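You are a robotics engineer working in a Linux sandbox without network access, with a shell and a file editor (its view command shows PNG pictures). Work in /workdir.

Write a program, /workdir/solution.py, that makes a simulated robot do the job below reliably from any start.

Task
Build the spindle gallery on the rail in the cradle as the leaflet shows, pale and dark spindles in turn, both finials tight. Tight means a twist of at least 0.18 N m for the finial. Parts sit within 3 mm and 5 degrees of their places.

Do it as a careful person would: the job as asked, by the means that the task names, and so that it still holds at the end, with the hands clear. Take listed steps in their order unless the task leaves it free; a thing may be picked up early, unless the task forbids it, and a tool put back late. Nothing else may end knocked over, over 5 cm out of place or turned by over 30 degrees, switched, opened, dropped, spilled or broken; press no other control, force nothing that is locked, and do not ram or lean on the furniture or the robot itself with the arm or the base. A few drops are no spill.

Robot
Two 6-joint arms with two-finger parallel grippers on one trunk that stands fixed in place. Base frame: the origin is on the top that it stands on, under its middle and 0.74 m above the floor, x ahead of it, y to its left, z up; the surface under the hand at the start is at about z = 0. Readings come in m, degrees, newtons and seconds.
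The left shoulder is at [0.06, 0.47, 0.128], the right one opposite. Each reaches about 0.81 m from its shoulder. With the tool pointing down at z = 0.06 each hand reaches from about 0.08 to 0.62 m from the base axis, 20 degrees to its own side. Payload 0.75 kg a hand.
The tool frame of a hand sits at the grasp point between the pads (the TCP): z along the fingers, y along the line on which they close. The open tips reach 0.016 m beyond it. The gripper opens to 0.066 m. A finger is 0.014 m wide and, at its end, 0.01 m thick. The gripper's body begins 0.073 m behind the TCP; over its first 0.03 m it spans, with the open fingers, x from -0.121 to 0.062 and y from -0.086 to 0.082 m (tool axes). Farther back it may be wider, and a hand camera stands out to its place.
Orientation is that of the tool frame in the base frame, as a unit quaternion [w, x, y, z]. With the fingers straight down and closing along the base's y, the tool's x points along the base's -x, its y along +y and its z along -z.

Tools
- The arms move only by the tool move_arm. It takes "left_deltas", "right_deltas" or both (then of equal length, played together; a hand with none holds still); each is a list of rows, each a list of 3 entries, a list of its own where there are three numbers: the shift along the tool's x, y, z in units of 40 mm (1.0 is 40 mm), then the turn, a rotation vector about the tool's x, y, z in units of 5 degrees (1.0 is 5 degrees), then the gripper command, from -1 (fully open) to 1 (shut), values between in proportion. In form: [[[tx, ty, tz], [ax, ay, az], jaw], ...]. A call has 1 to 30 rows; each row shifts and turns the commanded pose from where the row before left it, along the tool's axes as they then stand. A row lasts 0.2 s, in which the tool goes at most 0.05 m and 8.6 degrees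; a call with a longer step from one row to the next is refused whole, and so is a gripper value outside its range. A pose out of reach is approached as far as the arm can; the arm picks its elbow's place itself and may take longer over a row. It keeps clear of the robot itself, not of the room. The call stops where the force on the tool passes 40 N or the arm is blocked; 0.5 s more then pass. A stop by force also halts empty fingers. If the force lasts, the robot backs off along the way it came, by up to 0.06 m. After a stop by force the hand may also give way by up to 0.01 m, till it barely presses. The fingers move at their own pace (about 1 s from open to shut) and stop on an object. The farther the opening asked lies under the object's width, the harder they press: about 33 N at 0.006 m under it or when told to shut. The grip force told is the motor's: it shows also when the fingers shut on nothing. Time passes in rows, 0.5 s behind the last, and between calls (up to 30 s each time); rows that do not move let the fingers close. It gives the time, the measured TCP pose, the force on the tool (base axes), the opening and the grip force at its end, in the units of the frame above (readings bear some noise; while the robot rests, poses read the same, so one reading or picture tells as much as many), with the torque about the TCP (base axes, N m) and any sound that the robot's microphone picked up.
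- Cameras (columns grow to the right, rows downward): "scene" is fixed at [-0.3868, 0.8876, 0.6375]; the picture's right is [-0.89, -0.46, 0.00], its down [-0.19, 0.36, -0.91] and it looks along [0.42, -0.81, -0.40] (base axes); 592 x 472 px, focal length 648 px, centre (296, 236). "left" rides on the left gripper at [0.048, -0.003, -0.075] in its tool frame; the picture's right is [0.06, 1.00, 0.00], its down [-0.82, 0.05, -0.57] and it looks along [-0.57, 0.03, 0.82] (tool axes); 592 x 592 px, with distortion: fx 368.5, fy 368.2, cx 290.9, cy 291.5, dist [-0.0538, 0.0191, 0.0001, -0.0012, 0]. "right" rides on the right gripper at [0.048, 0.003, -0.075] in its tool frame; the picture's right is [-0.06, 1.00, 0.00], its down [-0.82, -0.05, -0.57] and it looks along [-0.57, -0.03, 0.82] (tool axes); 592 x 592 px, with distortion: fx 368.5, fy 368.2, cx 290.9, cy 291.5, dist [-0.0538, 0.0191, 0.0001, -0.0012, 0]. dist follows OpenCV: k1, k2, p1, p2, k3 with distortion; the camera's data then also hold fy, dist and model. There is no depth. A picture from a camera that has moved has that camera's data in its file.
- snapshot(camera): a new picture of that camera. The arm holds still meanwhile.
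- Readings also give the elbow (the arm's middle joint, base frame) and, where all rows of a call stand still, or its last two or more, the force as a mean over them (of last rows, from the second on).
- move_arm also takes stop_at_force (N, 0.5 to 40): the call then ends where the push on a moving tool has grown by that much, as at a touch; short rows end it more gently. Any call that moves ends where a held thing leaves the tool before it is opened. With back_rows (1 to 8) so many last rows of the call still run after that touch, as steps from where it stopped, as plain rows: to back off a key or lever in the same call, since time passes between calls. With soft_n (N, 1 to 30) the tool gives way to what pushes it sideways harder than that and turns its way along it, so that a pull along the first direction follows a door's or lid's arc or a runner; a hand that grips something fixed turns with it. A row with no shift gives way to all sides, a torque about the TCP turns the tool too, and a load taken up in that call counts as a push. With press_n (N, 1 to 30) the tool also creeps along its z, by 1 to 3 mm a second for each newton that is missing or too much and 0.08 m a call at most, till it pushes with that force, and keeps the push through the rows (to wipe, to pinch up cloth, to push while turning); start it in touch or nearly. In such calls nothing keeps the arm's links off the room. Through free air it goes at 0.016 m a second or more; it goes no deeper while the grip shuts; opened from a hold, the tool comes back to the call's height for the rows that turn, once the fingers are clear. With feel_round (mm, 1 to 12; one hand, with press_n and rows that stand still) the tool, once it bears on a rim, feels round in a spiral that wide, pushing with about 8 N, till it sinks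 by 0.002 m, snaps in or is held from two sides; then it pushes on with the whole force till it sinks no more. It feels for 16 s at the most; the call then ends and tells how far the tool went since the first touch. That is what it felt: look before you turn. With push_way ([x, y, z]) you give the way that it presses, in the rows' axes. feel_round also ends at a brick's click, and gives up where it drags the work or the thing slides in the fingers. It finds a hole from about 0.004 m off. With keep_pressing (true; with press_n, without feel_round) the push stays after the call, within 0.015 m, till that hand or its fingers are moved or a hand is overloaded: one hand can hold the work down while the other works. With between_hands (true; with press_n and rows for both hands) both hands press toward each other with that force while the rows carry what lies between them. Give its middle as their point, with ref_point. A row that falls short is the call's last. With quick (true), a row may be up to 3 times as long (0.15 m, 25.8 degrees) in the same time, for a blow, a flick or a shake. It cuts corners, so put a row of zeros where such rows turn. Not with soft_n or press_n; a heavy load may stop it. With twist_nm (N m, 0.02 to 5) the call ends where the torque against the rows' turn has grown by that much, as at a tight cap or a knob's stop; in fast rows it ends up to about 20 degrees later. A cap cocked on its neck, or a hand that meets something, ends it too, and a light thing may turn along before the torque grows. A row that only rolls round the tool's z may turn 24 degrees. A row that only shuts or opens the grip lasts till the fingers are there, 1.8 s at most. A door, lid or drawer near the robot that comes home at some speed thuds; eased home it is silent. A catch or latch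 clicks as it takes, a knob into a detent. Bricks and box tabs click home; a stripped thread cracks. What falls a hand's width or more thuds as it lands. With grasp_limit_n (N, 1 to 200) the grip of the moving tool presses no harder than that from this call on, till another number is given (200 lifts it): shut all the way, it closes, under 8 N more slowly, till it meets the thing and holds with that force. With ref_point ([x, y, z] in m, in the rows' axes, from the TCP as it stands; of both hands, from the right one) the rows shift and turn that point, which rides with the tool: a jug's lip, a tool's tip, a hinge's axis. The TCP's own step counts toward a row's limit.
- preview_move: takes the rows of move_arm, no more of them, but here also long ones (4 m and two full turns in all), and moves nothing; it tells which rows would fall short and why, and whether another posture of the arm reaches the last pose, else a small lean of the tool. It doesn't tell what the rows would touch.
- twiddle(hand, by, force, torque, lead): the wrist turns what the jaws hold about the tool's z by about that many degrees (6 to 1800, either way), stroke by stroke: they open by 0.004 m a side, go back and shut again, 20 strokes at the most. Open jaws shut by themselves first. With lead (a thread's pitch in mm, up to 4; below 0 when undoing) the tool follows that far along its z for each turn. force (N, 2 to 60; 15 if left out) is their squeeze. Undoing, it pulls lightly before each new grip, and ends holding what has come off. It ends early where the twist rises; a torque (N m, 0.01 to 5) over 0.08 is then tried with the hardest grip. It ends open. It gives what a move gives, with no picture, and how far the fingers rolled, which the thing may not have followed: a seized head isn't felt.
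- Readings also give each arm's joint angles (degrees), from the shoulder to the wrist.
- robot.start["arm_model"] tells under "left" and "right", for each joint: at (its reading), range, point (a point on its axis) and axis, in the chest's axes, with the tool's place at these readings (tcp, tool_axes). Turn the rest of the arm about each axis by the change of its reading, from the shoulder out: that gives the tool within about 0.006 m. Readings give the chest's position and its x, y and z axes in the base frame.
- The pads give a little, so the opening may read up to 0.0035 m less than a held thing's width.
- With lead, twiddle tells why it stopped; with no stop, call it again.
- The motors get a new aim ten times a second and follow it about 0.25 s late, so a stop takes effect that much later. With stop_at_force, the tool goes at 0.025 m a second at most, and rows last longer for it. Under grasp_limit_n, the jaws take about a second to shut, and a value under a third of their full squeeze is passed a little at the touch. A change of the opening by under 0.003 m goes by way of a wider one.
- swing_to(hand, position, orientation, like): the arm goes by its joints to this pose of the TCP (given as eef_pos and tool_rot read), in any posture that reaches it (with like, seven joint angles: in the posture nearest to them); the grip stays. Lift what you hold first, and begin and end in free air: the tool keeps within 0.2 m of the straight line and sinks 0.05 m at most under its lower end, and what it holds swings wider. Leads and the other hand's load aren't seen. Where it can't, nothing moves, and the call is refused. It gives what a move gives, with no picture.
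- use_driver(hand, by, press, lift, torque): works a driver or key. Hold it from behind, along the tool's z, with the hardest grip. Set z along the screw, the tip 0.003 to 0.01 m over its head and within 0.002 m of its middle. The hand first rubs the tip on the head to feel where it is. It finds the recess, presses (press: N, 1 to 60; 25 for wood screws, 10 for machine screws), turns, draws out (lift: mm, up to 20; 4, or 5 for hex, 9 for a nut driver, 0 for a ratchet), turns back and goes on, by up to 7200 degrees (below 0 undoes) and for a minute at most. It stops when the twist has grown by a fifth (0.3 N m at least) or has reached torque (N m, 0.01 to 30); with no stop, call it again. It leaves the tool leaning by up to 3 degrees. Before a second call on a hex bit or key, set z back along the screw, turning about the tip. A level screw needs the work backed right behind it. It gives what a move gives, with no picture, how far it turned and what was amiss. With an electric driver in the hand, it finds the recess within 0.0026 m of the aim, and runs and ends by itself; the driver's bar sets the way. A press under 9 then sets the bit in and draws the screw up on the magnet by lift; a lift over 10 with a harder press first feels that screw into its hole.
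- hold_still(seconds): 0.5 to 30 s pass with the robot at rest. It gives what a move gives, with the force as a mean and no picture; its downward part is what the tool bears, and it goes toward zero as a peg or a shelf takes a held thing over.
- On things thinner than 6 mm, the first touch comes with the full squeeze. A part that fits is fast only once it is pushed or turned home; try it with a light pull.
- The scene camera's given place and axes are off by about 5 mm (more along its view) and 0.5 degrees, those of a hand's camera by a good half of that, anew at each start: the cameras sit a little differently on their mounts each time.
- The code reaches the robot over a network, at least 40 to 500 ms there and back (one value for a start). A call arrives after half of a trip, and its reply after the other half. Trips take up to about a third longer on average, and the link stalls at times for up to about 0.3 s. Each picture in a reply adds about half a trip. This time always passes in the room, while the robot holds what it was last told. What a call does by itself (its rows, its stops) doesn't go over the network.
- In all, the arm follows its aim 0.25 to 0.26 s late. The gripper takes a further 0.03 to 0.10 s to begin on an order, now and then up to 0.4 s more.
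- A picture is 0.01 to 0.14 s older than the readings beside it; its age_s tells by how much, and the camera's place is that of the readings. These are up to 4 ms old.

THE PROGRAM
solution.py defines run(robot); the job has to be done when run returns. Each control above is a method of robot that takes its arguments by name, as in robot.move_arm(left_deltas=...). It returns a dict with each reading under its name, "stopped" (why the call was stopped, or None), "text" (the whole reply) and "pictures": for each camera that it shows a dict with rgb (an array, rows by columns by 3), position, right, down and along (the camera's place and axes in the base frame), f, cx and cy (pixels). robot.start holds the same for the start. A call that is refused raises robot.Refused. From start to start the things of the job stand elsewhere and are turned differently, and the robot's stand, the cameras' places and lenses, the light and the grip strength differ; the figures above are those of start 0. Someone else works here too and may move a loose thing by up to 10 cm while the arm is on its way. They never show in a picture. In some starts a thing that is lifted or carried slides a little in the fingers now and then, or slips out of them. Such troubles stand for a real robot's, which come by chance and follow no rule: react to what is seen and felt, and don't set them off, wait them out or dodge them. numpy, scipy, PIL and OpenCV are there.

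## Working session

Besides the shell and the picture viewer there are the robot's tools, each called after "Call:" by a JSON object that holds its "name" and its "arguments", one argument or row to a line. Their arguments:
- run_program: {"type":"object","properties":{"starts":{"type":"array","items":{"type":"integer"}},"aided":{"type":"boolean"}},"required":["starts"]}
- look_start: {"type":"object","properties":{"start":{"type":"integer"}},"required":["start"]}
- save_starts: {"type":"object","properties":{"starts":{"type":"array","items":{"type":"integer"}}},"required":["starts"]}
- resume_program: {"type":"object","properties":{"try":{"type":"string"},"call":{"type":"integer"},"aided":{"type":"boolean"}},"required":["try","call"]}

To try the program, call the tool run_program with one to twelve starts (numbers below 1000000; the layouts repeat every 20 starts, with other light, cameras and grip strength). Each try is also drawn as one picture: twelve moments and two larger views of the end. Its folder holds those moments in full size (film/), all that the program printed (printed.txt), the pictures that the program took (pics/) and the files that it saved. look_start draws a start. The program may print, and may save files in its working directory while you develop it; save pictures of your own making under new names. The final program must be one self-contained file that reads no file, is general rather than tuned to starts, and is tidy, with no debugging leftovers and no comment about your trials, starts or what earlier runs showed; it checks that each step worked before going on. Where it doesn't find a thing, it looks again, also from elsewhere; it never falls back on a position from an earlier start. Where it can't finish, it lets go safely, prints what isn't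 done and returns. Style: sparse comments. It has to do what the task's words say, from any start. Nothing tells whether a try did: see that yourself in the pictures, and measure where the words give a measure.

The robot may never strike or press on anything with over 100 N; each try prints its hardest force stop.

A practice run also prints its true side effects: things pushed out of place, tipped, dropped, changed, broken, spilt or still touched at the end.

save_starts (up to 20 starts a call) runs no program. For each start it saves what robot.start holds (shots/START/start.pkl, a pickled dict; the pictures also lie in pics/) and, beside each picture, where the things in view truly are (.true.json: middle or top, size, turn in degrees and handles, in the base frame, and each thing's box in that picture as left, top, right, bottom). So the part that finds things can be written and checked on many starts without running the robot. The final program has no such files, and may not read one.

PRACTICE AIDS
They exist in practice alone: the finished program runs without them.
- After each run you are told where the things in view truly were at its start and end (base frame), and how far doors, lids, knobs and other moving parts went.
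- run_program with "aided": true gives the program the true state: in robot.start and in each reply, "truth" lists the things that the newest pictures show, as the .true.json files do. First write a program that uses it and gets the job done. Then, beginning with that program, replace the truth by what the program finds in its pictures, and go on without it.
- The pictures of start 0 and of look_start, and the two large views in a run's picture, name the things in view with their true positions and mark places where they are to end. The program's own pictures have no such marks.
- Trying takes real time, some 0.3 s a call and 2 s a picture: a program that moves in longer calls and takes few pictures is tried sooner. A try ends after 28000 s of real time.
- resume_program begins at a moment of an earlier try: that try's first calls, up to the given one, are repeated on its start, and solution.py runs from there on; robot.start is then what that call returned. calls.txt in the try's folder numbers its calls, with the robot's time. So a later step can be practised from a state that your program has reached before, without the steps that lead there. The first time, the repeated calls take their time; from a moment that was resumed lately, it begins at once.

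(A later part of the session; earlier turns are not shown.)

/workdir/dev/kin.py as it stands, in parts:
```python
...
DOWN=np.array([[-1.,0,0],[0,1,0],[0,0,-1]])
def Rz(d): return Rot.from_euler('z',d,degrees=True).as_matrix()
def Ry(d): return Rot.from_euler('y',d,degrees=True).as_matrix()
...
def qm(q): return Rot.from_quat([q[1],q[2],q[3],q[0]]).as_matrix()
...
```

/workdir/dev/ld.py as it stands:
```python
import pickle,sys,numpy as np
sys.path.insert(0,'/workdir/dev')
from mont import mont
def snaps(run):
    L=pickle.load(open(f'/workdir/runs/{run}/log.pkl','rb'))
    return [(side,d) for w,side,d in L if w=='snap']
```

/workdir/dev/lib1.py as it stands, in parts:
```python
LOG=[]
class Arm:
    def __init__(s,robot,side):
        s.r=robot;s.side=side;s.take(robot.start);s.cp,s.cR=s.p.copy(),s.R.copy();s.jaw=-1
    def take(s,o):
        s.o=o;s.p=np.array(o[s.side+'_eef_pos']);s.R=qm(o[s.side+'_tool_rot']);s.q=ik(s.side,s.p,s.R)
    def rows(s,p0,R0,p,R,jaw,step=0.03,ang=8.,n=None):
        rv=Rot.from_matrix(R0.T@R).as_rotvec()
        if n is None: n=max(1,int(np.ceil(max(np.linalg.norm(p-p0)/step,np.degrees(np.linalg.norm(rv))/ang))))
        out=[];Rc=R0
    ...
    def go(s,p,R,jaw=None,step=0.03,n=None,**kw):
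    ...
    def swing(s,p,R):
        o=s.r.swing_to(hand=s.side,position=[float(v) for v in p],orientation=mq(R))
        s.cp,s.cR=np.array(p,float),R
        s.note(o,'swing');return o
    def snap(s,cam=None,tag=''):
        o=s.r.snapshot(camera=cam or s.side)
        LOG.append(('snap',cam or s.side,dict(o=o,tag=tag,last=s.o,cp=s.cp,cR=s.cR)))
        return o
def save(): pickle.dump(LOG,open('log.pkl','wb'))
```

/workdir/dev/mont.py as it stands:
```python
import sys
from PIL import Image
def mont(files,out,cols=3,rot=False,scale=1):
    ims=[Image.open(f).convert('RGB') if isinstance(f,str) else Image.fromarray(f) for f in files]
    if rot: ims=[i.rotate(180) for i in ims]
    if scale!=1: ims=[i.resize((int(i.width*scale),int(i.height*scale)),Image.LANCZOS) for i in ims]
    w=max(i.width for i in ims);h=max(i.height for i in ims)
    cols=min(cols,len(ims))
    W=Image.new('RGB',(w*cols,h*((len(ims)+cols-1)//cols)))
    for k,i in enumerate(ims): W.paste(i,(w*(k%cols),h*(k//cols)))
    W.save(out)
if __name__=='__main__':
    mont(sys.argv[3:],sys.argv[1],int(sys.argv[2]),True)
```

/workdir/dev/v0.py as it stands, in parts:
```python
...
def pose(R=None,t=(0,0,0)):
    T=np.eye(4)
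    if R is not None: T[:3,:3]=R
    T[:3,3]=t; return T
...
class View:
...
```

```bash
cd /workdir; cat > dev/v1.py <<'E'
def seg(a,b,out,w,step=0.004,trim=0.0015):
    a,b=np.array(a,float),np.array(b,float);L=np.linalg.norm(b-a);t=(b-a)/L
    n=max(2,int(L/step));s=np.linspace(trim,L-trim,n)[:,None]
    return np.c_[a+s*t,np.tile(t,(n,1)),np.tile(out,(n,1)),np.tile(w,(n,1))]
def ring(c,r,w,n=16):
    a=(np.arange(n)+.5)*2*np.pi/n;o=np.c_[np.cos(a),np.sin(a),0*a]
    return np.c_[np.array(c)+r*o,-o[:,1],o[:,0],0*a,o,np.tile(w,(n,1))]
def rect(c,hx,hy,w,step=0.004):
    c=np.array(c,float);E=[]
    for sx in (-1,1):
        E.append(seg(c+[sx*hx,-hy,0],c+[sx*hx,hy,0],[sx,0,0],w,step))
        E.append(seg(c+[-hx,sx*hy,0],c+[hx,sx*hy,0],[0,sx,0],w,step))
    return np.vstack(E)
def box_edges(lo,hi,eye,w,crease=None,step=0.004,foot=True):
    E=[];lim=(np.array(lo,float),np.array(hi,float))
    for k in range(3):
        i,j=(k+1)%3,(k+2)%3
        for a in (0,1):
            for b in (0,1):
                ni,nj=np.eye(3)[i]*(2*a-1),np.eye(3)[j]*(2*b-1)
                p=lim[0].copy();p[i],p[j]=lim[a][i],lim[b][j];q=p.copy();q[k]=lim[1][k]
                vi,vj=(eye-p)@ni>0,(eye-p)@nj>0
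                if vi!=vj:
                    if foot or (ni+nj)[2]>=0: E.append(seg(p,q,ni+nj,w,step))
                elif vi and crease is not None: E.append(seg(p,q,ni-nj,crease,step))
    return np.vstack(E)
def screen(v,M,E):
    P=ap(M,E[:,:3]);uv=v.px(P)
    t=v.px(P+E[:,3:6]@M[:3,:3].T*1e-4)-uv;t/=np.linalg.norm(t,axis=1,keepdims=True)+1e-12
    n=np.c_[t[:,1],-t[:,0]]
    o=v.px(P+E[:,6:9]@M[:3,:3].T*1e-4)-uv
    n*=np.where((n*o).sum(1)<0,-1,1)[:,None]
    ok=(P[:,2]>0.02)&(uv>4).all(1)&(uv<[v.w-5,v.h-5]).all(1)
    return uv,t,n,ok
def profiles(v,uv,t,n,w,r):
    d=np.arange(-r-1,r+1.01,0.5)
    c=v.at(uv[:,None,None]+d[None,:,None,None]*n[:,None,None]+np.array([-1.2,0,1.2])[None,None,:,None]*t[:,None,None]).mean(2)
    a,b=c[:,:-4],c[:,4:];m=(a+b)/2;g=a-b
    lum=g.sum(-1)/(m.sum(-1)+30)
    warm=(a[...,0]-a[...,2])/(a[...,0]+a[...,2]+20)-(b[...,0]-b[...,2])/(b[...,0]+b[...,2]+20)
    s=w[:,0:1]*lum+w[:,1:2]*warm+w[:,2:3]*np.abs(lum)
    return d[2:-2],s,np.linalg.norm(g,axis=-1)
def peaks(d,s,mag,sig):
    top=(mag[:,1:-1]>=mag[:,:-2])&(mag[:,1:-1]>mag[:,2:])
    sc=np.where(top,np.tanh(np.maximum(s[:,1:-1],0)/0.25)*np.exp(-0.5*(d[1:-1]/sig)**2),0)
    k=sc.argmax(1)+1;i=np.arange(len(k))
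    a,b,c=mag[i,k-1],mag[i,k],mag[i,k+1]
    off=d[k]+0.25*(a-c)/np.minimum(a-2*b+c,-1e-6)
    return off,np.where(top[i,k-1],np.clip((s[i,k]-0.03)/0.12,0,1),0)
def free(v,uv,mask):
    u=np.clip(np.round(uv).astype(int),0,[v.w-1,v.h-1]);return mask[u[:,1],u[:,0]]==0
def dark_mask(v):
    g=cv2.GaussianBlur(v.img,(0,0),1.5)
    m=((g.max(2)<75)&(g[...,0]-g[...,2]<9)).astype(np.uint8)
    m=cv2.morphologyEx(m,cv2.MORPH_OPEN,np.ones((5,5),np.uint8))
    n,lab,st,_=cv2.connectedComponentsWithStats(m)
    return cv2.dilate(np.isin(lab,[i for i in range(1,n) if st[i,4]>5000]).astype(np.uint8),np.ones((11,11),np.uint8))
def shift_search(v,M,E,mask,R):
    uv,t,n,ok=screen(v,M,E);uv,t,n,w=uv[ok],t[ok],n[ok],E[ok,9:]
    d,s,_=profiles(v,uv,t,n,w,int(R*1.45))
    s=np.tanh(np.maximum(s,0)/0.3).astype(np.float32)
    s*=free(v,(uv[:,None]+d[None,:,None]*n[:,None]).reshape(-1,2),mask).reshape(s.shape)
    s=cv2.GaussianBlur(s,(0,1),3)
    g=np.stack(np.meshgrid(np.arange(-R,R+1,2.),np.arange(-R,R+1,2.)),-1).reshape(-1,2)
    k=np.clip(np.round((g@n.T-d[0])*2).astype(int),0,len(d)-1)
    sc=s[np.arange(len(n))[None],k].sum(1)
    return g[sc.argmax()],sc.max()
def fit(v,M0,model,mask,sig,radii=(8,6,4,3,2,2),M=None,centre=None):
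    M=M0 if M is None else M
    C=pose(t=centre if centre is not None else (0,0,0));Ci=inv(C)
    def par(M):
        D=Ci@inv(M0)@M@C;return np.r_[D[:3,3],Rot.from_matrix(D[:3,:3]).as_rotvec()]
    x=par(M)
    for r in radii:
        M=M0@C@ex(x)@Ci
        E=model(inv(M)[:3,3]);uv,t,n,ok=screen(v,M,E);ok&=free(v,uv,mask)
        E,uv,t,n=E[ok],uv[ok],t[ok],n[ok]
        if len(E)<6: return M,dict(n=0,good=0,rms=9,E=E)
        off,w=peaks(*profiles(v,uv,t,n,E[:,9:],r+1),r*0.7)
        f=lambda x:((v.px(ap(M0@C@ex(x)@Ci,E[:,:3]))-uv)*n).sum(1)-off
        J=np.stack([(f(x+1e-5*e)+off)/1e-5 for e in np.eye(6)],1)
        dx=np.zeros(6)
        for _ in range(5):
            e=J@dx-off;W=w/(1+(e/(0.25*r))**2)/1.0**2
            H=J.T@(W[:,None]*J)+np.diag(1/sig**2)
            dx=np.linalg.solve(H,J.T@(W*off)-x/sig**2)
        x=x+dx
    e=J@dx-off;g=(w>0.3)&(abs(e)<1)
    return M0@C@ex(x)@Ci,dict(n=len(E),good=g.mean(),rms=np.sqrt((e[g]**2).mean()),E=E,tgt=uv+off[:,None]*n,nrm=n,w=w,e=e,sd=np.sqrt(np.diag(inv(H))))
def draw(v,M,E,img=None,col=(0,255,0),k=2):
    if img is None: img=cv2.resize(v.rgb,None,fx=k,fy=k,interpolation=cv2.INTER_CUBIC)
    for u in v.px(ap(M,E[:,:3])):
        if np.abs(u).max()<3000: cv2.circle(img,(int((u[0]*k+(k-1)/2)*16),int((u[1]*k+(k-1)/2)*16)),16,col,-1,cv2.LINE_AA,4)
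    return img
E
cat > dev/ba.py <<'E'
for f in ('kin','ld','v0','v1'): exec(open(f'dev/{f}.py').read())
np.set_printoptions(suppress=True,linewidth=150)
G=dict(pitch=.03,sq=.128,hr=.0042,hs=.0063,zt=.027,zc=.018,cx=.168,cy=.033,rx=.15,ry=.017)
def rail(eye,G=G,tags=False):
    E=[ring((i*G['pitch'],0,G['zt']),G['hr'],(-1,0,0)) for i in range(-3,4)]
    E+=[rect((s*G['sq'],0,G['zt']),G['hs'],G['hs'],(-1,0,0),0.002) for s in (-1,1)]
    E.append(box_edges((-G['rx'],-G['ry'],G['zc']),(G['rx'],G['ry'],G['zt']),eye,(1,.5,0),None,foot=False))
    E.append(box_edges((-G['cx'],-G['cy'],0),(G['cx'],G['cy'],G['zc']),eye,(-.5,1,0),None))
    return np.vstack(E)
S=snaps('004_start0');W=pose(Rz(90),(.24,-.088,0));out=[];ims=[]
for i,(s,d) in enumerate(S):
    v=View(d['o']['pictures'][s]);mask=dark_mask(v)
    M0=inv(v.T)@W
    best=None
    for yaw in (-4,-2,0,2,4):
        ctr=inv(W)@v.T;c=ctr[:3,3]+ctr[:3,2]*(.027-ctr[2,3])/ctr[2,2]
        M=M0@pose(t=c)@pose(Rz(yaw))@pose(t=-c)
        g,sc=shift_search(v,M,rail(inv(M)[:3,3]),mask,50)
        if best is None or sc>best[0]: best=(sc,pose(Rot.from_rotvec([-g[1]/368,g[0]/368,0]).as_matrix())@M)
    M,q=fit(v,M0,rail,mask,np.r_[.02,.02,.02,.1,.1,.1],(12,10,8,8,6,6,4,4,3,2,2),best[1])
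    T=W@inv(M);tool=pose(qm(d['last'][s+'_tool_rot']),d['last'][s+'_eef_pos'])
    D=T@inv(v.T)
    print(i,s[0],d['tag'],q['n'],round(q['good'],2),round(q['rms'],2),'tcp',((D@tool-tool)[:3,3]*1e3).round(1),'rot',Rot.from_matrix(D[:3,:3]).as_rotvec(degrees=True).round(2))
    out.append((s,d,M,q));ims.append(draw(v,M,q['E']))
pickle.dump(out,open('dev/ba.pkl','wb'))
mont([ims[27],ims[32]],'pics/m.png',2,True,0.8)
E
time python3 dev/ba.py
```

```text
0 r base 350 0.71 0.41 tcp [ 1.7 -7.5 -2.5] rot [-0.06  0.77  3.74]
1 r j0 3 294 0.71 0.44 tcp [ 3.4 -7.5 -2.3] rot [-0.16  1.35  3.67]
2 r j0 0 324 0.72 0.38 tcp [ 1.1 -7.4 -2.6] rot [-0.06  0.46  3.72]
3 r j0 -3 365 0.68 0.4 tcp [-0.3 -7.4 -2.5] rot [0.06 0.04 3.76]
4 r j0 0 340 0.73 0.41 tcp [ 0.7 -7.3 -2.3] rot [-0.06  0.42  3.68]
5 r j1 3 299 0.65 0.39 tcp [ 1.3 -7.2 -2.4] rot [-0.06  0.63  3.68]
6 r j1 0 295 0.66 0.39 tcp [ 1.7 -7.  -2.1] rot [-0.06  0.88  3.62]
7 r j1 -3 340 0.69 0.4 tcp [ 0.8 -7.6 -2.7] rot [-0.01  0.51  3.77]
8 r j1 0 336 0.7 0.41 tcp [ 0.8 -7.6 -2.6] rot [0.02 0.4  3.78]
9 r j2 3 289 0.66 0.4 tcp [ 1.9 -7.2 -2.5] rot [-0.02  0.98  3.65]
10 r j2 0 328 0.72 0.4 tcp [ 1.6 -7.4 -2.5] rot [-0.01  0.86  3.67]
11 r j2 -3 381 0.74 0.41 tcp [-1.  -7.6 -3. ] rot [-0.09 -0.38  3.79]
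12 r j2 0 337 0.7 0.38 tcp [ 1.1 -7.4 -2.6] rot [-0.04  0.62  3.74]
13 r j3 3 285 0.71 0.42 tcp [ 1.9 -7.2 -2.3] rot [0.16 0.87 3.74]
14 r j3 0 321 0.7 0.39 tcp [ 0.5 -7.6 -2.7] rot [-0.01  0.2   3.76]
15 r j3 -3 359 0.66 0.38 tcp [ 0.6 -7.5 -2.7] rot [-0.25  0.44  3.66]
16 r j3 0 333 0.69 0.4 tcp [ 1.  -7.5 -2.4] rot [-0.04  0.58  3.76]
17 r j4 3 295 0.67 0.4 tcp [ 1.9 -7.6 -2.4] rot [0.1  1.04 3.71]
18 r j4 0 325 0.7 0.42 tcp [ 0.6 -7.5 -2.6] rot [-0.04  0.48  3.7 ]
19 r j4 -3 366 0.79 0.32 tcp [-2.2 -5.6 -1.2] rot [-0.98 -0.7   3.4 ]
20 r j4 0 332 0.71 0.4 tcp [ 1.3 -7.3 -2.6] rot [-0.04  0.62  3.68]
21 r j5 3 334 0.78 0.34 tcp [-2.4 -5.6 -0.8] rot [-0.91 -0.67  3.43]
22 r j5 0 328 0.72 0.39 tcp [ 0.8 -7.4 -2.3] rot [-0.02  0.61  3.74]
23 r j5 -3 315 0.67 0.39 tcp [ 1.  -7.4 -2.6] rot [-0.05  0.37  3.66]
24 r j5 0 322 0.7 0.41 tcp [ 1.  -7.2 -2.5] rot [-0.04  0.56  3.68]
25 r view 393 0.68 0.38 tcp [-0.1 -8.8 -3.1] rot [0.1  0.54 3.94]
26 r view 170 0.6 0.49 tcp [ 3.9 -5.3 -2.5] rot [0.45 2.05 3.27]
27 r view 143 0.58 0.46 tcp [ 2.6 -3.5 -0. ] rot [-2.1   2.97  1.69]
28 r view 153 0.92 0.23 tcp [ 3.3 -4.8  0.2] rot [-0.85  2.34  3.04]
29 r view 241 0.64 0.45 tcp [ 3.8 -4.2 -1.7] rot [-2.03  1.78  2.89]
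30 r view 344 0.84 0.3 tcp [ 4.4 -4.4  1.1] rot [-0.82  3.94  3.23]
31 r view 428 0.76 0.32 tcp [-6.7 -4.4  0.6] rot [-1.06 -3.51  3.24]
32 r view 522 0.74 0.5 tcp [ 1.  -1.3 -3. ] rot [-0.17  2.25  3.09]
33 r view 352 0.8 0.33 tcp [ 6.9 -3.9  1.4] rot [-0.92  4.85  3.27]
34 r view 311 0.82 0.31 tcp [ 8.  -5.6  1. ] rot [-0.64  4.42  3.51]
35 r view 378 0.79 0.31 tcp [-10.3  -6.2   0.7] rot [-0.87 -4.42  3.46]
36 r view 394 0.68 0.39 tcp [-4.4 -8.  -3.2] rot [-0.03 -0.83  3.9 ]
37 l view 306 0.77 0.45 tcp [-8.7 33.3 -5.1] rot [-3.14  1.12 -0.61]
38 l view 332 0.63 0.38 tcp [ -6.6 -26.7  -1.5] rot [-3.13  2.15 -0.46]
39 l view 398 0.74 0.38 tcp [-3.4  2.4 -2.7] rot [-3.3   1.64 -0.26]
40 l view 485 0.81 0.39 tcp [ 4.9 -1.4  2.2] rot [-2.51  4.82  0.22]
41 l view 156 0.24 0.55 tcp [-20.3 -13.4 -31.9] rot [ -2.22 -16.46   2.56]
42 l view 145 0.25 0.15 tcp [-39.8 -16.1  22.1] rot [  1.64 -15.03   2.95]
43 l view 455 0.86 0.33 tcp [-2.5 -7.1 -7.9] rot [-3.27  0.39  0.44]
real	0m24.130s
user	0m38.293s
sys	0m2.324s
```

View /workdir/pics/m.png

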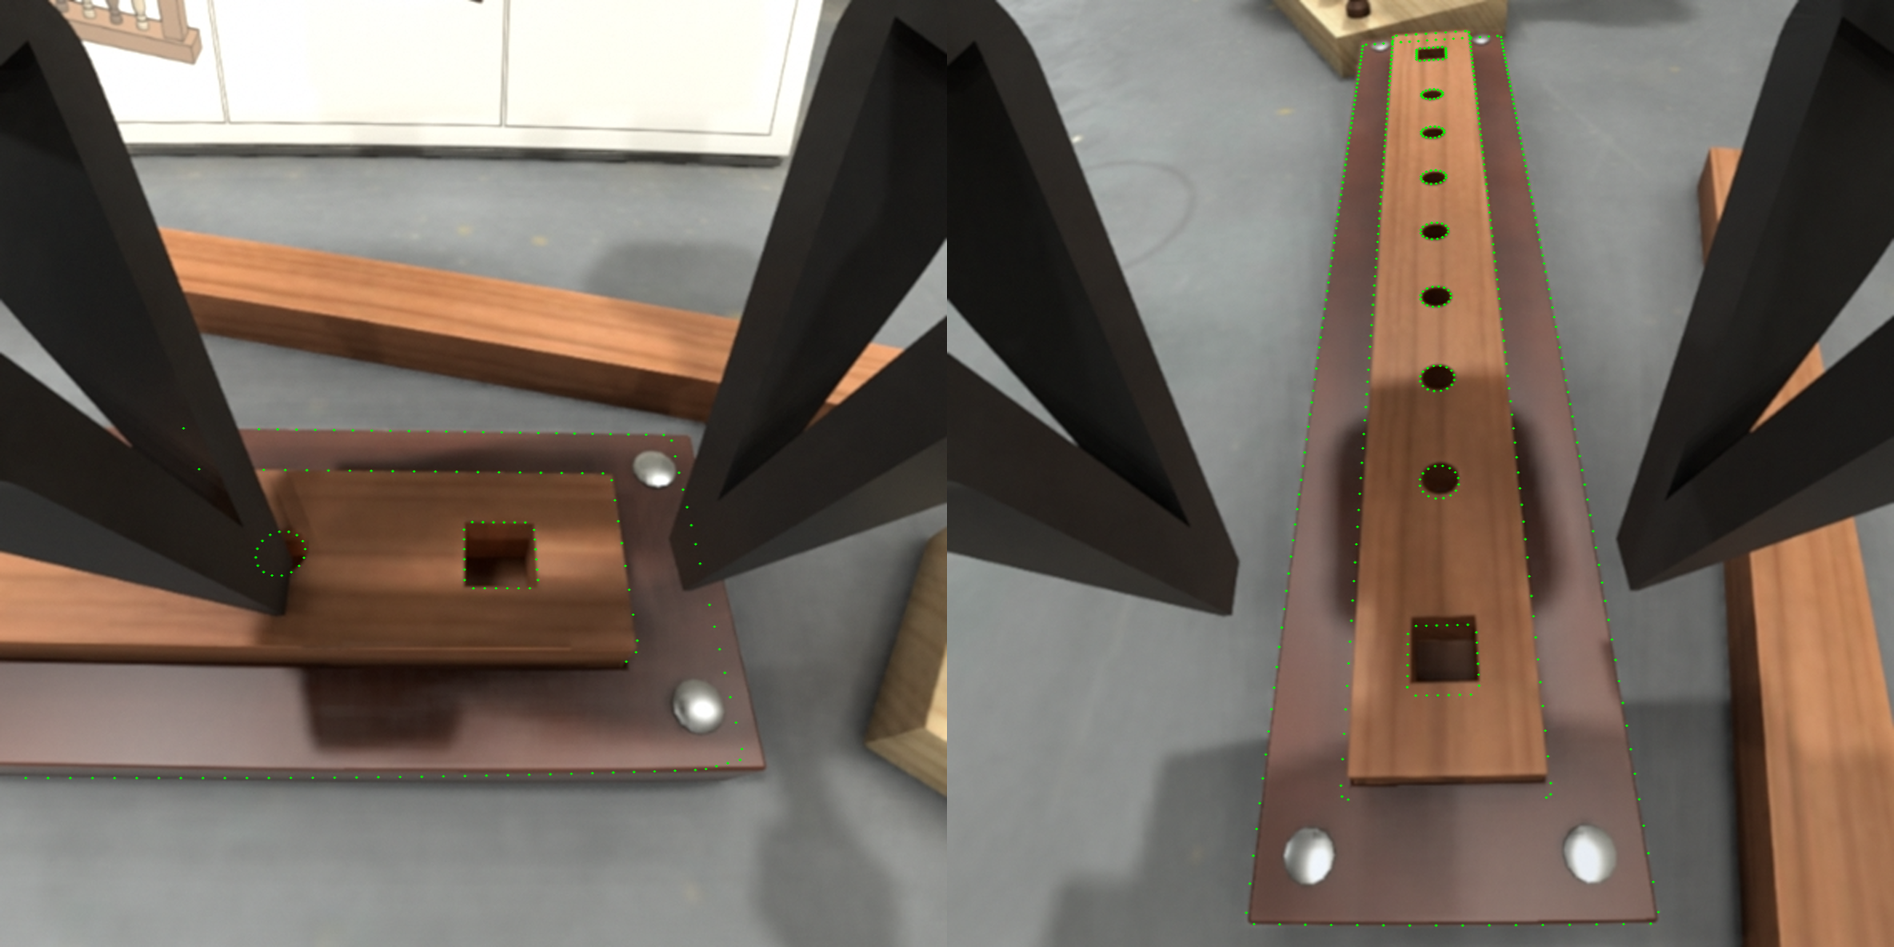

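```bash
cd /workdir; cat >> dev/v1.py <<'E'
def bundle(items,model,G,keys,radii=(6,5,4,3,2,2)):
    """items: list of [view,mask,M]; model(eye,G)"""
    G=dict(G)
    for r in radii:
        Hs=np.zeros((len(keys),)*2);gs=np.zeros(len(keys));back=[];st=[]
        for it in items:
            v,mask,M=it[:3];eye=inv(M)[:3,3]
            E=model(eye,G);uv,t,n,ok=screen(v,M,E);ok&=free(v,uv,mask)
            off,w=peaks(*profiles(v,uv[ok],t[ok],n[ok],E[ok,9:],r+1),r*.7)
            w=w/(1+(off/(0.35*r))**2)
            f=lambda M,E:((v.px(ap(M,E[ok,:3]))-uv[ok])*n[ok]).sum(1)
            J=np.stack([f(M@ex(1e-6*e),E)/1e-6 for e in np.eye(6)],1)
            K=[]
            for k in keys:
                for h in (1e-8,-1e-8):
                    E2=model(eye,{**G,k:G[k]+h})
                    if len(E2)==len(E): break
                K.append(f(M,E2)/h)
            K=np.stack(K,1)
            A=inv(J.T@(w[:,None]*J)+np.diag(1/np.r_[.01,.01,.01,.05,.05,.05]**2));Bm=J.T@(w[:,None]*K);a=J.T@(w*off)
            Hs+=K.T@(w[:,None]*K)-Bm.T@A@Bm;gs+=K.T@(w*off)-Bm.T@A@a;back.append((A,Bm,a));st.append(np.mean(abs(off)<.7))
        Hs+=np.eye(len(keys))/.003**2
        dg=np.linalg.solve(Hs,gs)
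        for k,x in zip(keys,dg): G[k]+=x
        for it,(A,Bm,a) in zip(items,back): it[2]=it[2]@ex(A@(a-Bm@dg))
        print(r,round(np.mean(st),3),{k:round(float(G[k])*1e3,2) for k in keys})
    print('sd',(np.sqrt(np.diag(inv(Hs)))*1e3).round(2))
    return G
E
cat > dev/ba2.py <<'E'
import os;os.environ['OMP_NUM_THREADS']='1';os.environ['OPENBLAS_NUM_THREADS']='1'
for f in ('kin','ld','v0','v1'): exec(open(f'dev/{f}.py').read())
np.set_printoptions(suppress=True,linewidth=150)
G=dict(pitch=.03,sq=.128,hr=.0042,hs=.0063,zt=.027,zc=.018,cx=.172,cy=.033,rx=.15,ry=.017,z0=0)
def rail(eye,G):
    E=[ring((i*G['pitch'],0,G['zt']),G['hr'],(-1,0,0)) for i in range(-3,4)]
    E+=[rect((s*G['sq'],0,G['zt']),G['hs'],G['hs'],(-1,0,0),0.0021) for s in (-1,1)]
    E.append(box_edges((-G['rx'],-G['ry'],G['zc']),(G['rx'],G['ry'],G['zt']),eye,(1,.5,0),None,step=.0041,foot=False))
    E.append(box_edges((-G['cx'],-G['cy'],G['z0']),(G['cx'],G['cy'],G['zc']),eye,(-.5,1,0),None,step=.0041))
    return np.vstack(E)
out=pickle.load(open('dev/ba.pkl','rb'))
W=pose(Rz(90),(.24,-.088,0))
items=[]
for i,(s,d,M,q) in enumerate(out):
    if i in (37,38,41,42):continue
    v=View(d['o']['pictures'][s]);items.append([v,dark_mask(v),M,i])
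G=bundle([it for it in items if it[3]>=22],rail,G,['pitch','sq','hr','hs','zc','cx','cy','ry','z0'],(8,8,8,6,6,6,6,5,5,4,4,3,3,2,2,2))
ims={}
for v,mask,M,i in items:
    s,d=out[i][:2]
    M,q=fit(v,inv(v.T)@W,lambda e:rail(e,G),mask,np.r_[.02,.02,.02,.1,.1,.1],(6,6,4,4,3,2,2),M)
    tool=pose(qm(d['last'][s+'_tool_rot']),d['last'][s+'_eef_pos']);D=W@inv(M)@inv(v.T)
    print(i,s[0],d['tag'],q['n'],round(q['good'],2),round(q['rms'],2),'tcp',((D@tool-tool)[:3,3]*1e3).round(1),'rot',Rot.from_matrix(D[:3,:3]).as_rotvec(degrees=True).round(2))
    ims[i]=draw(v,M,q['E'])
mont([ims[27],ims[32]],'pics/m.png',2,True,0.8)
E
time python3 dev/ba2.py | tail -45
```

```text
3 0.866 {'pitch': 30.04, 'sq': 128.16, 'hr': 4.05, 'hs': 6.18, 'zc': 17.34, 'cx': 172.23, 'cy': 34.27, 'ry': 17.0, 'z0': 0.09}
2 0.872 {'pitch': 30.04, 'sq': 128.15, 'hr': 4.05, 'hs': 6.18, 'zc': 17.35, 'cx': 172.18, 'cy': 34.26, 'ry': 17.0, 'z0': 0.33}
2 0.873 {'pitch': 30.03, 'sq': 128.15, 'hr': 4.05, 'hs': 6.18, 'zc': 17.36, 'cx': 172.16, 'cy': 34.26, 'ry': 17.0, 'z0': 0.38}
2 0.875 {'pitch': 30.03, 'sq': 128.15, 'hr': 4.05, 'hs': 6.18, 'zc': 17.37, 'cx': 172.14, 'cy': 34.25, 'ry': 17.0, 'z0': 0.4}
sd [0.02 0.06 0.01 0.03 0.15 0.11 0.05 0.02 0.36]
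0 r base 337 0.93 0.23 tcp [ 3.7 -5.9  0.8] rot [-0.82  2.18  3.48]
1 r j0 3 285 0.91 0.25 tcp [ 2.8 -6.2  1.1] rot [-0.76  1.85  3.53]
2 r j0 0 314 0.96 0.22 tcp [ 3.6 -5.7  0.8] rot [-0.81  2.16  3.48]
3 r j0 -3 352 0.9 0.23 tcp [ 2.9 -5.7  0.8] rot [-0.73  2.07  3.45]
4 r j0 0 327 0.95 0.23 tcp [ 3.3 -5.7  1. ] rot [-0.81  2.2   3.44]
5 r j1 3 290 0.89 0.25 tcp [ 2.9 -5.9  0.9] rot [-0.7   2.11  3.45]
6 r j1 0 286 0.92 0.24 tcp [ 3.1 -5.7  1. ] rot [-0.72  2.25  3.41]
7 r j1 -3 327 0.91 0.25 tcp [ 3.1 -5.9  0.8] rot [-0.79  2.11  3.5 ]
8 r j1 0 324 0.92 0.27 tcp [ 3.  -5.8  0.7] rot [-0.78  1.97  3.49]
9 r j2 3 277 0.9 0.26 tcp [ 2.7 -5.8  0.9] rot [-0.76  2.08  3.46]
10 r j2 0 316 0.95 0.23 tcp [ 3.8 -5.7  0.9] rot [-0.81  2.41  3.43]
11 r j2 -3 365 0.94 0.26 tcp [ 3.1 -5.7  0.5] rot [-0.86  1.9   3.5 ]
12 r j2 0 326 0.93 0.24 tcp [ 3.1 -5.7  0.7] rot [-0.8   2.09  3.49]
13 r j3 3 277 0.92 0.27 tcp [ 3.  -5.5  1. ] rot [-0.63  1.98  3.54]
14 r j3 0 310 0.94 0.24 tcp [ 3.4 -5.8  0.8] rot [-0.79  2.13  3.47]
15 r j3 -3 348 0.91 0.21 tcp [ 3.1 -6.   0.5] rot [-1.    2.16  3.38]
16 r j3 0 321 0.93 0.23 tcp [ 3.1 -5.8  0.8] rot [-0.81  2.1   3.47]
17 r j4 3 287 0.91 0.26 tcp [ 3.2 -5.9  1.2] rot [-0.67  2.28  3.47]
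18 r j4 0 310 0.94 0.22 tcp [ 3.1 -5.8  0.8] rot [-0.81  2.22  3.45]
19 r j4 -3 349 0.95 0.22 tcp [ 3.5 -5.6  0.4] rot [-0.9   2.09  3.46]
20 r j4 0 319 0.93 0.22 tcp [ 3.6 -5.7  0.7] rot [-0.78  2.26  3.45]
21 r j5 3 322 0.93 0.23 tcp [ 3.5 -5.7  1. ] rot [-0.78  2.23  3.46]
22 r j5 0 313 0.95 0.24 tcp [ 3.3 -5.7  1. ] rot [-0.78  2.37  3.48]
23 r j5 -3 303 0.92 0.24 tcp [ 3.2 -5.6  0.8] rot [-0.84  2.01  3.37]
24 r j5 0 310 0.94 0.22 tcp [ 3.4 -5.5  0.9] rot [-0.8   2.25  3.42]
25 r view 370 0.92 0.24 tcp [ 3.2 -6.1  0.9] rot [-0.8   2.17  3.67]
26 r view 163 0.82 0.25 tcp [ 2.3 -5.3  0.9] rot [-0.34  2.1   3.18]
27 r view 137 0.78 0.38 tcp [ 1.7 -3.9  0.7] rot [-0.82  1.68  2.75]
28 r view 155 0.7 0.35 tcp [ 1.5 -4.8  2.9] rot [-0.91  1.85  3.03]
29 r view 238 0.81 0.25 tcp [ 1.8 -5.3  0.7] rot [-0.84  0.95  3.44]
30 r view 332 0.9 0.23 tcp [ 0.8 -4.5  0.7] rot [-0.88  1.42  3.21]
31 r view 418 0.93 0.29 tcp [ 0.1 -4.6  0.7] rot [-0.83  1.36  3.26]
32 r view 508 0.92 0.27 tcp [ 0.3 -4.5  0.9] rot [-0.78  1.36  3.03]
33 r view 346 0.9 0.28 tcp [-0.5 -4.5  0.6] rot [-0.8   1.12  3.35]
34 r view 305 0.92 0.2 tcp [ 1.  -5.5  0.6] rot [-0.79  1.03  3.47]
35 r view 370 0.96 0.27 tcp [ 1.3 -5.9  0.9] rot [-0.83  1.17  3.52]
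36 r view 371 0.91 0.22 tcp [ 0.6 -5.2  0.8] rot [-0.89  1.37  3.62]
39 l view 387 0.92 0.26 tcp [-7.9  1.2  1.4] rot [-2.19  0.37  0.2 ]
40 l view 469 0.99 0.3 tcp [-4.3 -0.9  1.8] rot [-2.74  0.41  0.07]
43 l view 443 0.92 0.27 tcp [-7.8  0.1 -0.3] rot [-2.59 -0.5   0.69]
real	0m18.265s
user	0m16.039s
sys	0m2.954s
```

```bash
cd /workdir; sed -i 's/^        print(s.side,what,np.round(s.cp,4).*/        if s.loud: print(s.side[0],what,np.round(s.cp,3),"err",np.round((s.p-s.cp)*1e3,1),"F",o[s.side+"_ft_force"],"w",o[s.side+"_width"],o[s.side+"_grasp_force"],o["stopped"],o["clock"])/; s/^class Arm:/class Arm:\n    loud=False/' dev/lib1.py
cat > dev/e3.py <<'E'
ERR={'left':([-7.8,0.1,0],[-2.6,-0.3,0.5]),'right':([2.3,-5,0.9],[-0.4,1.8,3.2])}
def true_go(a,p,R,it=2,**kw):
    dp,dr=ERR[a.side];p=np.array(p)-np.array(dp)/1e3;R=Rot.from_rotvec(-np.array(dr),degrees=True).as_matrix()@R
    a.go(p,R,**kw)
    for i in range(it):
        a.go(a.cp+p-a.p,R@a.R.T@a.cR)
    print(a.side,'at',np.round((a.p-p)*1e3,1))
def grip(a,jaw):
    a.loud=True;a.go(a.cp,a.cR,jaw,n=6);a.loud=False
def run(robot):
    L,R=Arm(robot,'left'),Arm(robot,'right')
    L.go([0.25,0.2,0.2],DOWN);R.go([0.3,-0.3,0.22],DOWN)
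    L.snap(tag='open')
    for j in (-.5,0,.5,1):
        grip(L,j);L.snap(tag='jaw')
    Y=Rz(-65)@DOWN
    true_go(L,[0.239,0.17,0.13],Y,jaw=0);L.snap(tag='over')
    true_go(L,[0.239,0.17,0.095],Y);L.snap(tag='over')
    true_go(L,[0.239,0.17,0.066],Y);L.snap(tag='at')
    grip(L,1);L.snap(tag='shut')
    L.go(L.cp+[0,0,0.1],L.cR,step=0.01);L.snap(tag='held')
    L.go([0.25,0.04,0.2],DOWN);L.snap(tag='held')
    V=Rz(90)@Ry(-52)@DOWN
    R.go([0.25,-0.2,0.2],Rz(90)@DOWN);R.go([0.25,-0.075,0.17],V);R.snap(tag='side')
    R.go([0.25,-0.11,0.17],V)
    L.go([0.25,0.04,0.2],Rz(90)@DOWN);R.snap(tag='side');grip(L,1)
    L.go([0.25,0.04,0.2],Rz(-60)@DOWN)
    R.go([0.25,-0.25,0.2],Rz(90)@DOWN)
    true_go(L,[0.24,0.002,0.1],Rz(-60)@DOWN);L.snap(tag='hover')
    true_go(L,[0.24,0.002,0.087],Rz(-60)@DOWN);L.snap(tag='hover')
    L.loud=True
    o=robot.move_arm(left_deltas=[[[0,0,0],[0,0,0],1]]*5,press_n=10,feel_round=4);print(o['text']);L.take(o)
    o=L.snap(tag='in');print([t for t in o['truth'] if 'spindle' in t['name'] and t['centre'][1]<0.1])
    o=robot.move_arm(left_deltas=[[[0,0,0],[0,0,0],0]]*5+[[[0,0,-.3],[0,0,0],0]]*8);L.take(o)
    L.swing([0.2,0.0,0.2],DOWN);o=L.snap(tag='in');print([t for t in o['truth'] if 'spindle' in t['name'] and t['centre'][1]<0.1])
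    L.loud=False;L.go([0.25,0.25,0.2],DOWN,jaw=-1)
    Y=Rz(55)@DOWN
    true_go(R,[0.218,-0.329,0.16],Y,jaw=-.5);o=R.snap(tag='over');print([t for t in o['truth'] if 'post' in t['name']])
    true_go(R,[0.218,-0.329,0.11],Y);R.snap(tag='over')
    true_go(R,[0.218,-0.329,0.062],Y);R.snap(tag='at')
    grip(R,1);R.snap(tag='shut')
    R.go(R.cp+[0,0,0.12],R.cR,step=0.01);R.snap(tag='held')
    R.go([0.25,-0.04,0.2],DOWN);R.snap(tag='held')
    V=Rz(-90)@Ry(-52)@DOWN
    L.go([0.25,0.22,0.2],Rz(-90)@DOWN);L.go([0.25,0.075,0.17],V);L.snap(tag='side')
    L.go([0.25,0.11,0.17],V);R.go([0.25,-0.04,0.2],Rz(-50)@DOWN);L.snap(tag='side')
    L.go([0.25,0.25,0.2],Rz(-90)@DOWN)
    true_go(R,[0.24,-0.216,0.11],DOWN);R.snap(tag='hover')
    true_go(R,[0.24,-0.216,0.087],DOWN);R.snap(tag='hover')
    o=robot.move_arm(right_deltas=[[[0,0,0],[0,0,0],1]]*5,press_n=10,feel_round=4);print(o['text']);R.take(o)
    o=R.snap(tag='in');print([t for t in o['truth'] if 'corner' in t['name']])
    o=robot.move_arm(right_deltas=[[[0,0,0],[0,0,0],-.5]]*5+[[[0,0,-.3],[0,0,0],-.5]]*8);R.take(o)
    R.swing([0.2,-0.2,0.2],DOWN);o=R.snap(tag='in');print([t for t in o['truth'] if 'corner' in t['name']])
    save()
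E
cat dev/kin.py dev/lib1.py dev/e3.py > solution.py
```

```text
(no output)
```

Call:
{"name": "run_program", "arguments": {
  "starts": [0],
  "aided": true
}}

```text
start 0: the program ran to its end; ended at 160 s after 90 calls; force stops 0; side effects: none; picture: runs/005_start0/film.png
truly, at the start (base frame, m): top rail middle [0.324, -0.176, 0.008], turned -102.0 degrees; pale spindle middle [0.158, 0.212, 0.047], turned -65.0 degrees; dark spindle middle [0.188, 0.147, 0.047], turned -65.0 degrees; pale spindle middle [0.173, 0.18, 0.047], turned -65.0 degrees; dark spindle middle [0.203, 0.114, 0.047], turned -65.0 degrees; pale spindle middle [0.239, 0.17, 0.047], turned -65.0 degrees; dark spindle middle [0.209, 0.236, 0.047], turned -65.0 degrees; pale spindle middle [0.224, 0.203, 0.047], turned -65.0 degrees; corner post middle [0.218, -0.329, 0.054], turned -125.0 degrees; corner post middle [0.177, -0.386, 0.054], turned -125.0 degrees; finial middle [0.057, -0.258, 0.018], turned 67.0 degrees; finial middle [0.124, -0.104, 0.018], turned -138.0 degrees; spindle rack middle [0.206, 0.175, 0.01], turned -65.0 degrees; leaflet middle [0.512, -0.12, 0.133], turned -90.0 degrees; bottom rail middle [0.24, -0.088, 0.018], turned -90.0 degrees; post rack middle [0.197, -0.357, 0.01], turned -125.0 degrees
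truly, at the end (base frame, m): top rail middle [0.324, -0.176, 0.008], turned -102.0 degrees; pale spindle middle [0.156, 0.213, 0.047], turned -64.0 degrees; dark spindle middle [0.187, 0.149, 0.047], turned -64.0 degrees; pale spindle middle [0.171, 0.181, 0.047], turned -64.0 degrees; dark spindle middle [0.203, 0.116, 0.047], turned -64.0 degrees; pale spindle middle [0.24, 0.001, 0.055], turned -52.0 degrees; dark spindle middle [0.206, 0.238, 0.047], turned -64.0 degrees; pale spindle middle [0.222, 0.205, 0.047], turned -64.0 degrees; corner post middle [0.24, -0.216, 0.062], turned 180.0 degrees; corner post middle [0.174, -0.389, 0.054], turned -125.0 degrees; finial middle [0.057, -0.258, 0.018], turned 67.0 degrees; finial middle [0.124, -0.104, 0.018], turned -138.0 degrees; spindle rack middle [0.204, 0.177, 0.01], turned -64.0 degrees; bottom rail middle [0.24, -0.088, 0.018], turned -90.0 degrees; post rack middle [0.193, -0.36, 0.01], turned -124.0 degrees; leaflet middle [0.512, -0.12, 0.133], turned -90.0 degrees
0.002, 0.055], 'size': [0.014, 0.014, 0.076], 'yaw': -52.0, 'tilt': 3, 'foot_top_z': [0.017, 0.093]}]
l swing [0.2 0.  0.2] err [  1.9  -2.3 -23.2] F [3.6, -10.0, 3.1] w 0.0326 0.0 None 89.4
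[{'name': 'pale spindle', 'centre': [0.24, 0.002, 0.055], 'size': [0.014, 0.014, 0.076], 'yaw': -52.0, 'tilt': 0, 'foot_top_z': [0.017, 0.093]}]
right at [-0.8 -1.  -0.6]
[{'name': 'corner post', 'centre': [0.218, -0.329, 0.054], 'size': [0.022, 0.022, 0.097], 'yaw': -125.0, 'tilt': 0, 'foot_top_z': [0.005, 0.102]}, {'name': 'corner post', 'centre': [0.177, -0.386, 0.054], 'size': [0.022, 0.022, 0.097], 'yaw': -125.0, 'tilt': 0, 'foot_top_z': [0.005, 0.102]}, {'name': 'post rack', 'centre': [0.197, -0.357, 0.01], 'size': [0.13, 0.056, 0.019], 'yaw': -125.0, 'tilt': 0, 'foot_top_z': [0.0, 0.019]}]
right at [-0.1  0.4 -2.2]
right at [ 0.4  0.3 -2.6]
r go [ 0.214 -0.324  0.058] err [ 2.4 -0.4  0.8] F [1.5, 1.7, 2.4] w 0.021 33.5 None 107.3
right at [ 0.3 -1.1 -0.5]
right at [-0.3  0.2 -1.3]
clock: 154.0
left_eef_pos: [0.2485, 0.2513, 0.1964]
left_tool_rot: [-0.007, 0.708, 0.707, 0.001]
left_ft_force: [0.1, 0.2, 0.2]
left_mean force: [-0.12, 0.46, -0.58]
left_ft_torque: [-0.01, -0.02, -0.01]
left_width: 0.0655
left_grasp_force: 0.1
left_joint angles: [49.3, -12.4, 0.0, 109.6, -0.1, 83.6, -40.8]
left_elbow: [0.0564, 0.4754, 0.4339]
right_eef_pos: [0.2394, -0.213, 0.0659]
right_tool_rot: [0.012, 0.025, 0.999, 0.017]
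right_ft_force: [-2.3, 14.4, 7.6]
right_mean force: [0.8, -0.9, 9.67]
right_ft_torque: [0.28, 0.14, 0.01]
right_width: 0.0211
right_grasp_force: 32.8
right_joint angles: [55.1, -1.1, 0.0, 124.1, 0.0, 54.6, 57.9]
right_elbow: [0.0928, -0.4251, 0.4329]
right joints allow a turn about the tool's z of: [110.0, -230.0]
the right tool went since the first touch: [0.0017, -0.003, -0.0007]
chest position: [-0.0001, -0.0, 0.1282]
chest axes: [[1.0, 0.0, 0.0001], [0.0, 1.0, 0.0], [-0.0001, 0.0, 1.0]]
[{'name': 'corner post', 'centre': [0.241, -0.218, 0.062], 'size': [0.022, 0.022, 0.097], 'yaw': -180.0, 'tilt': 2, 'foot_top_z': [0.013, 0.111]}, {'name': 'corner post', 'centre': [0.174, -0.389, 0.054], 'size': [0.022, 0.022, 0.097], 'yaw': -125.0, 'tilt': 0, 'foot_top_z': [0.005, 0.102]}]
[{'name': 'corner post', 'centre': [0.24, -0.216, 0.062], 'size': [0.022, 0.022, 0.097], 'yaw': 180.0, 'tilt': 0, 'foot_top_z': [0.013, 0.11]}, {'name': 'corner post', 'centre': [0.174, -0.389, 0.054], 'size': [0.022, 0.022, 0.097], 'yaw': -125.0, 'tilt': 0, 'foot_top_z': [0.005, 0.102]}]
```

```bash
cd /workdir/runs/; cut -c1-300 $(ls -d 0* | tail -1)/printed.txt | grep -v '^left_[^efw]\|^right_[^efw]\|^chest\|elbow' | sed 's/  */ /g' | head -60; cd ..; python3 -c "
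exec(open('dev/ld.py').read())
S=snaps('005_start0');print([(i,s[0],d['tag']) for i,(s,d) in enumerate(S)])
ims=[d['o']['pictures'][s]['rgb'] for s,d in S]
mont([ims[i] for i in (7,8,10,11,12,14)],'pics/m.png',3,True)
mont([ims[i] for i in (16,19,22,23,24,26)],'pics/m2.png',3,True)
"
```

```text
l go [0.25 0.2 0.2 ] err [ 2.1 0.2 -3.3] F [3.9, -3.6, 1.6] w 0.05 0.1 None 6.5
l go [0.25 0.2 0.2 ] err [ 1.6 0. -3.4] F [2.1, -2.9, 1.0] w 0.0327 0.0 None 9.2
l go [0.25 0.2 0.2 ] err [ 2. 0.2 -3.3] F [3.4, -3.6, 0.5] w 0.0171 0.0 None 11.9
l go [0.25 0.2 0.2 ] err [ 1.5 0.1 -3.3] F [3.3, -4.5, 1.3] w 0.0 25.9 None 14.6
left at [ 0.2 0.3 -1.3]
left at [ 0. 0.6 -2.5]
left at [ 0.2 0.4 -2.1]
l go [0.246 0.17 0.058] err [0.8 0.8 4.4] F [-1.7, 3.5, -0.2] w 0.0126 33.1 None 29.7
l go [0.25 0.04 0.2 ] err [0. 1.2 4. ] F [-0.4, 2.0, -0.2] w 0.0126 33.2 None 49.7
left at [-0.1 -1.7 -2.2]
left at [-1.5 1.7 -1.8]
clock: 83.4
left_eef_pos: [0.249, 0.003, 0.0654]
left_ft_force: [-6.2, 9.8, 9.0]
left_ft_torque: [0.05, 0.03, -0.01]
left_width: 0.0127
right_eef_pos: [0.2492, -0.2507, 0.2025]
right_ft_force: [-0.3, -0.9, 0.1]
right_ft_torque: [0.05, -0.04, -0.04]
right_width: 0.0662
left joints allow a turn about the tool's z of: [180.0, -160.0]
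the left tool went since the first touch: [0.0012, 0.0003, -0.004]
[{'name': 'pale spindle', 'centre': [0.242, 0.002, 0.055], 'size': [0.014, 0.014, 0.076], 'yaw': -52.0, 'tilt': 3, 'foot_top_z': [0.017, 0.093]}]
l swing [0.2 0. 0.2] err [ 1.9 -2.3 -23.2] F [3.6, -10.0, 3.1] w 0.0326 0.0 None 89.4
[{'name': 'pale spindle', 'centre': [0.24, 0.002, 0.055], 'size': [0.014, 0.014, 0.076], 'yaw': -52.0, 'tilt': 0, 'foot_top_z': [0.017, 0.093]}]
right at [-0.8 -1. -0.6]
[{'name': 'corner post', 'centre': [0.218, -0.329, 0.054], 'size': [0.022, 0.022, 0.097], 'yaw': -125.0, 'tilt': 0, 'foot_top_z': [0.005, 0.102]}, {'name': 'corner post', 'centre': [0.177, -0.386, 0.054], 'size': [0.022, 0.022, 0.097], 'yaw': -125.0, 'tilt': 0, 'foot_top_z': [0.005, 0.102]}, {'name'
right at [-0.1 0.4 -2.2]
right at [ 0.4 0.3 -2.6]
r go [ 0.214 -0.324 0.058] err [ 2.4 -0.4 0.8] F [1.5, 1.7, 2.4] w 0.021 33.5 None 107.3
right at [ 0.3 -1.1 -0.5]
right at [-0.3 0.2 -1.3]
clock: 154.0
left_eef_pos: [0.2485, 0.2513, 0.1964]
left_ft_force: [0.1, 0.2, 0.2]
left_ft_torque: [-0.01, -0.02, -0.01]
left_width: 0.0655
right_eef_pos: [0.2394, -0.213, 0.0659]
right_ft_force: [-2.3, 14.4, 7.6]
right_ft_torque: [0.28, 0.14, 0.01]
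right_width: 0.0211
right joints allow a turn about the tool's z of: [110.0, -230.0]
the right tool went since the first touch: [0.0017, -0.003, -0.0007]
[{'name': 'corner post', 'centre': [0.241, -0.218, 0.062], 'size': [0.022, 0.022, 0.097], 'yaw': -180.0, 'tilt': 2, 'foot_top_z': [0.013, 0.111]}, {'name': 'corner post', 'centre': [0.174, -0.389, 0.054], 'size': [0.022, 0.022, 0.097], 'yaw': -125.0, 'tilt': 0, 'foot_top_z': [0.005, 0.102]}]
[{'name': 'corner post', 'centre': [0.24, -0.216, 0.062], 'size': [0.022, 0.022, 0.097], 'yaw': 180.0, 'tilt': 0, 'foot_top_z': [0.013, 0.11]}, {'name': 'corner post', 'centre': [0.174, -0.389, 0.054], 'size': [0.022, 0.022, 0.097], 'yaw': -125.0, 'tilt': 0, 'foot_top_z': [0.005, 0.102]}]
[(0, 'l', 'open'), (1, 'l', 'jaw'), (2, 'l', 'jaw'), (3, 'l', 'jaw'), (4, 'l', 'jaw'), (5, 'l', 'over'), (6, 'l', 'over'), (7, 'l', 'at'), (8, 'l', 'shut'), (9, 'l', 'held'), (10, 'l', 'held'), (11, 'r', 'side'), (12, 'r', 'side'), (13, 'l', 'hover'), (14, 'l', 'hover'), (15, 'l', 'in'), (16, 'l', 'in'), (17, 'r', 'over'), (18, 'r', 'over'), (19, 'r', 'at'), (20, 'r', 'shut'), (21, 'r', 'held'), (22, 'r', 'held'), (23, 'l', 'side'), (24, 'l', 'side'), (25, 'r', 'hover'), (26, 'r', 'hover'), (27, 'r', 'in'), (28, 'r', 'in')]
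```

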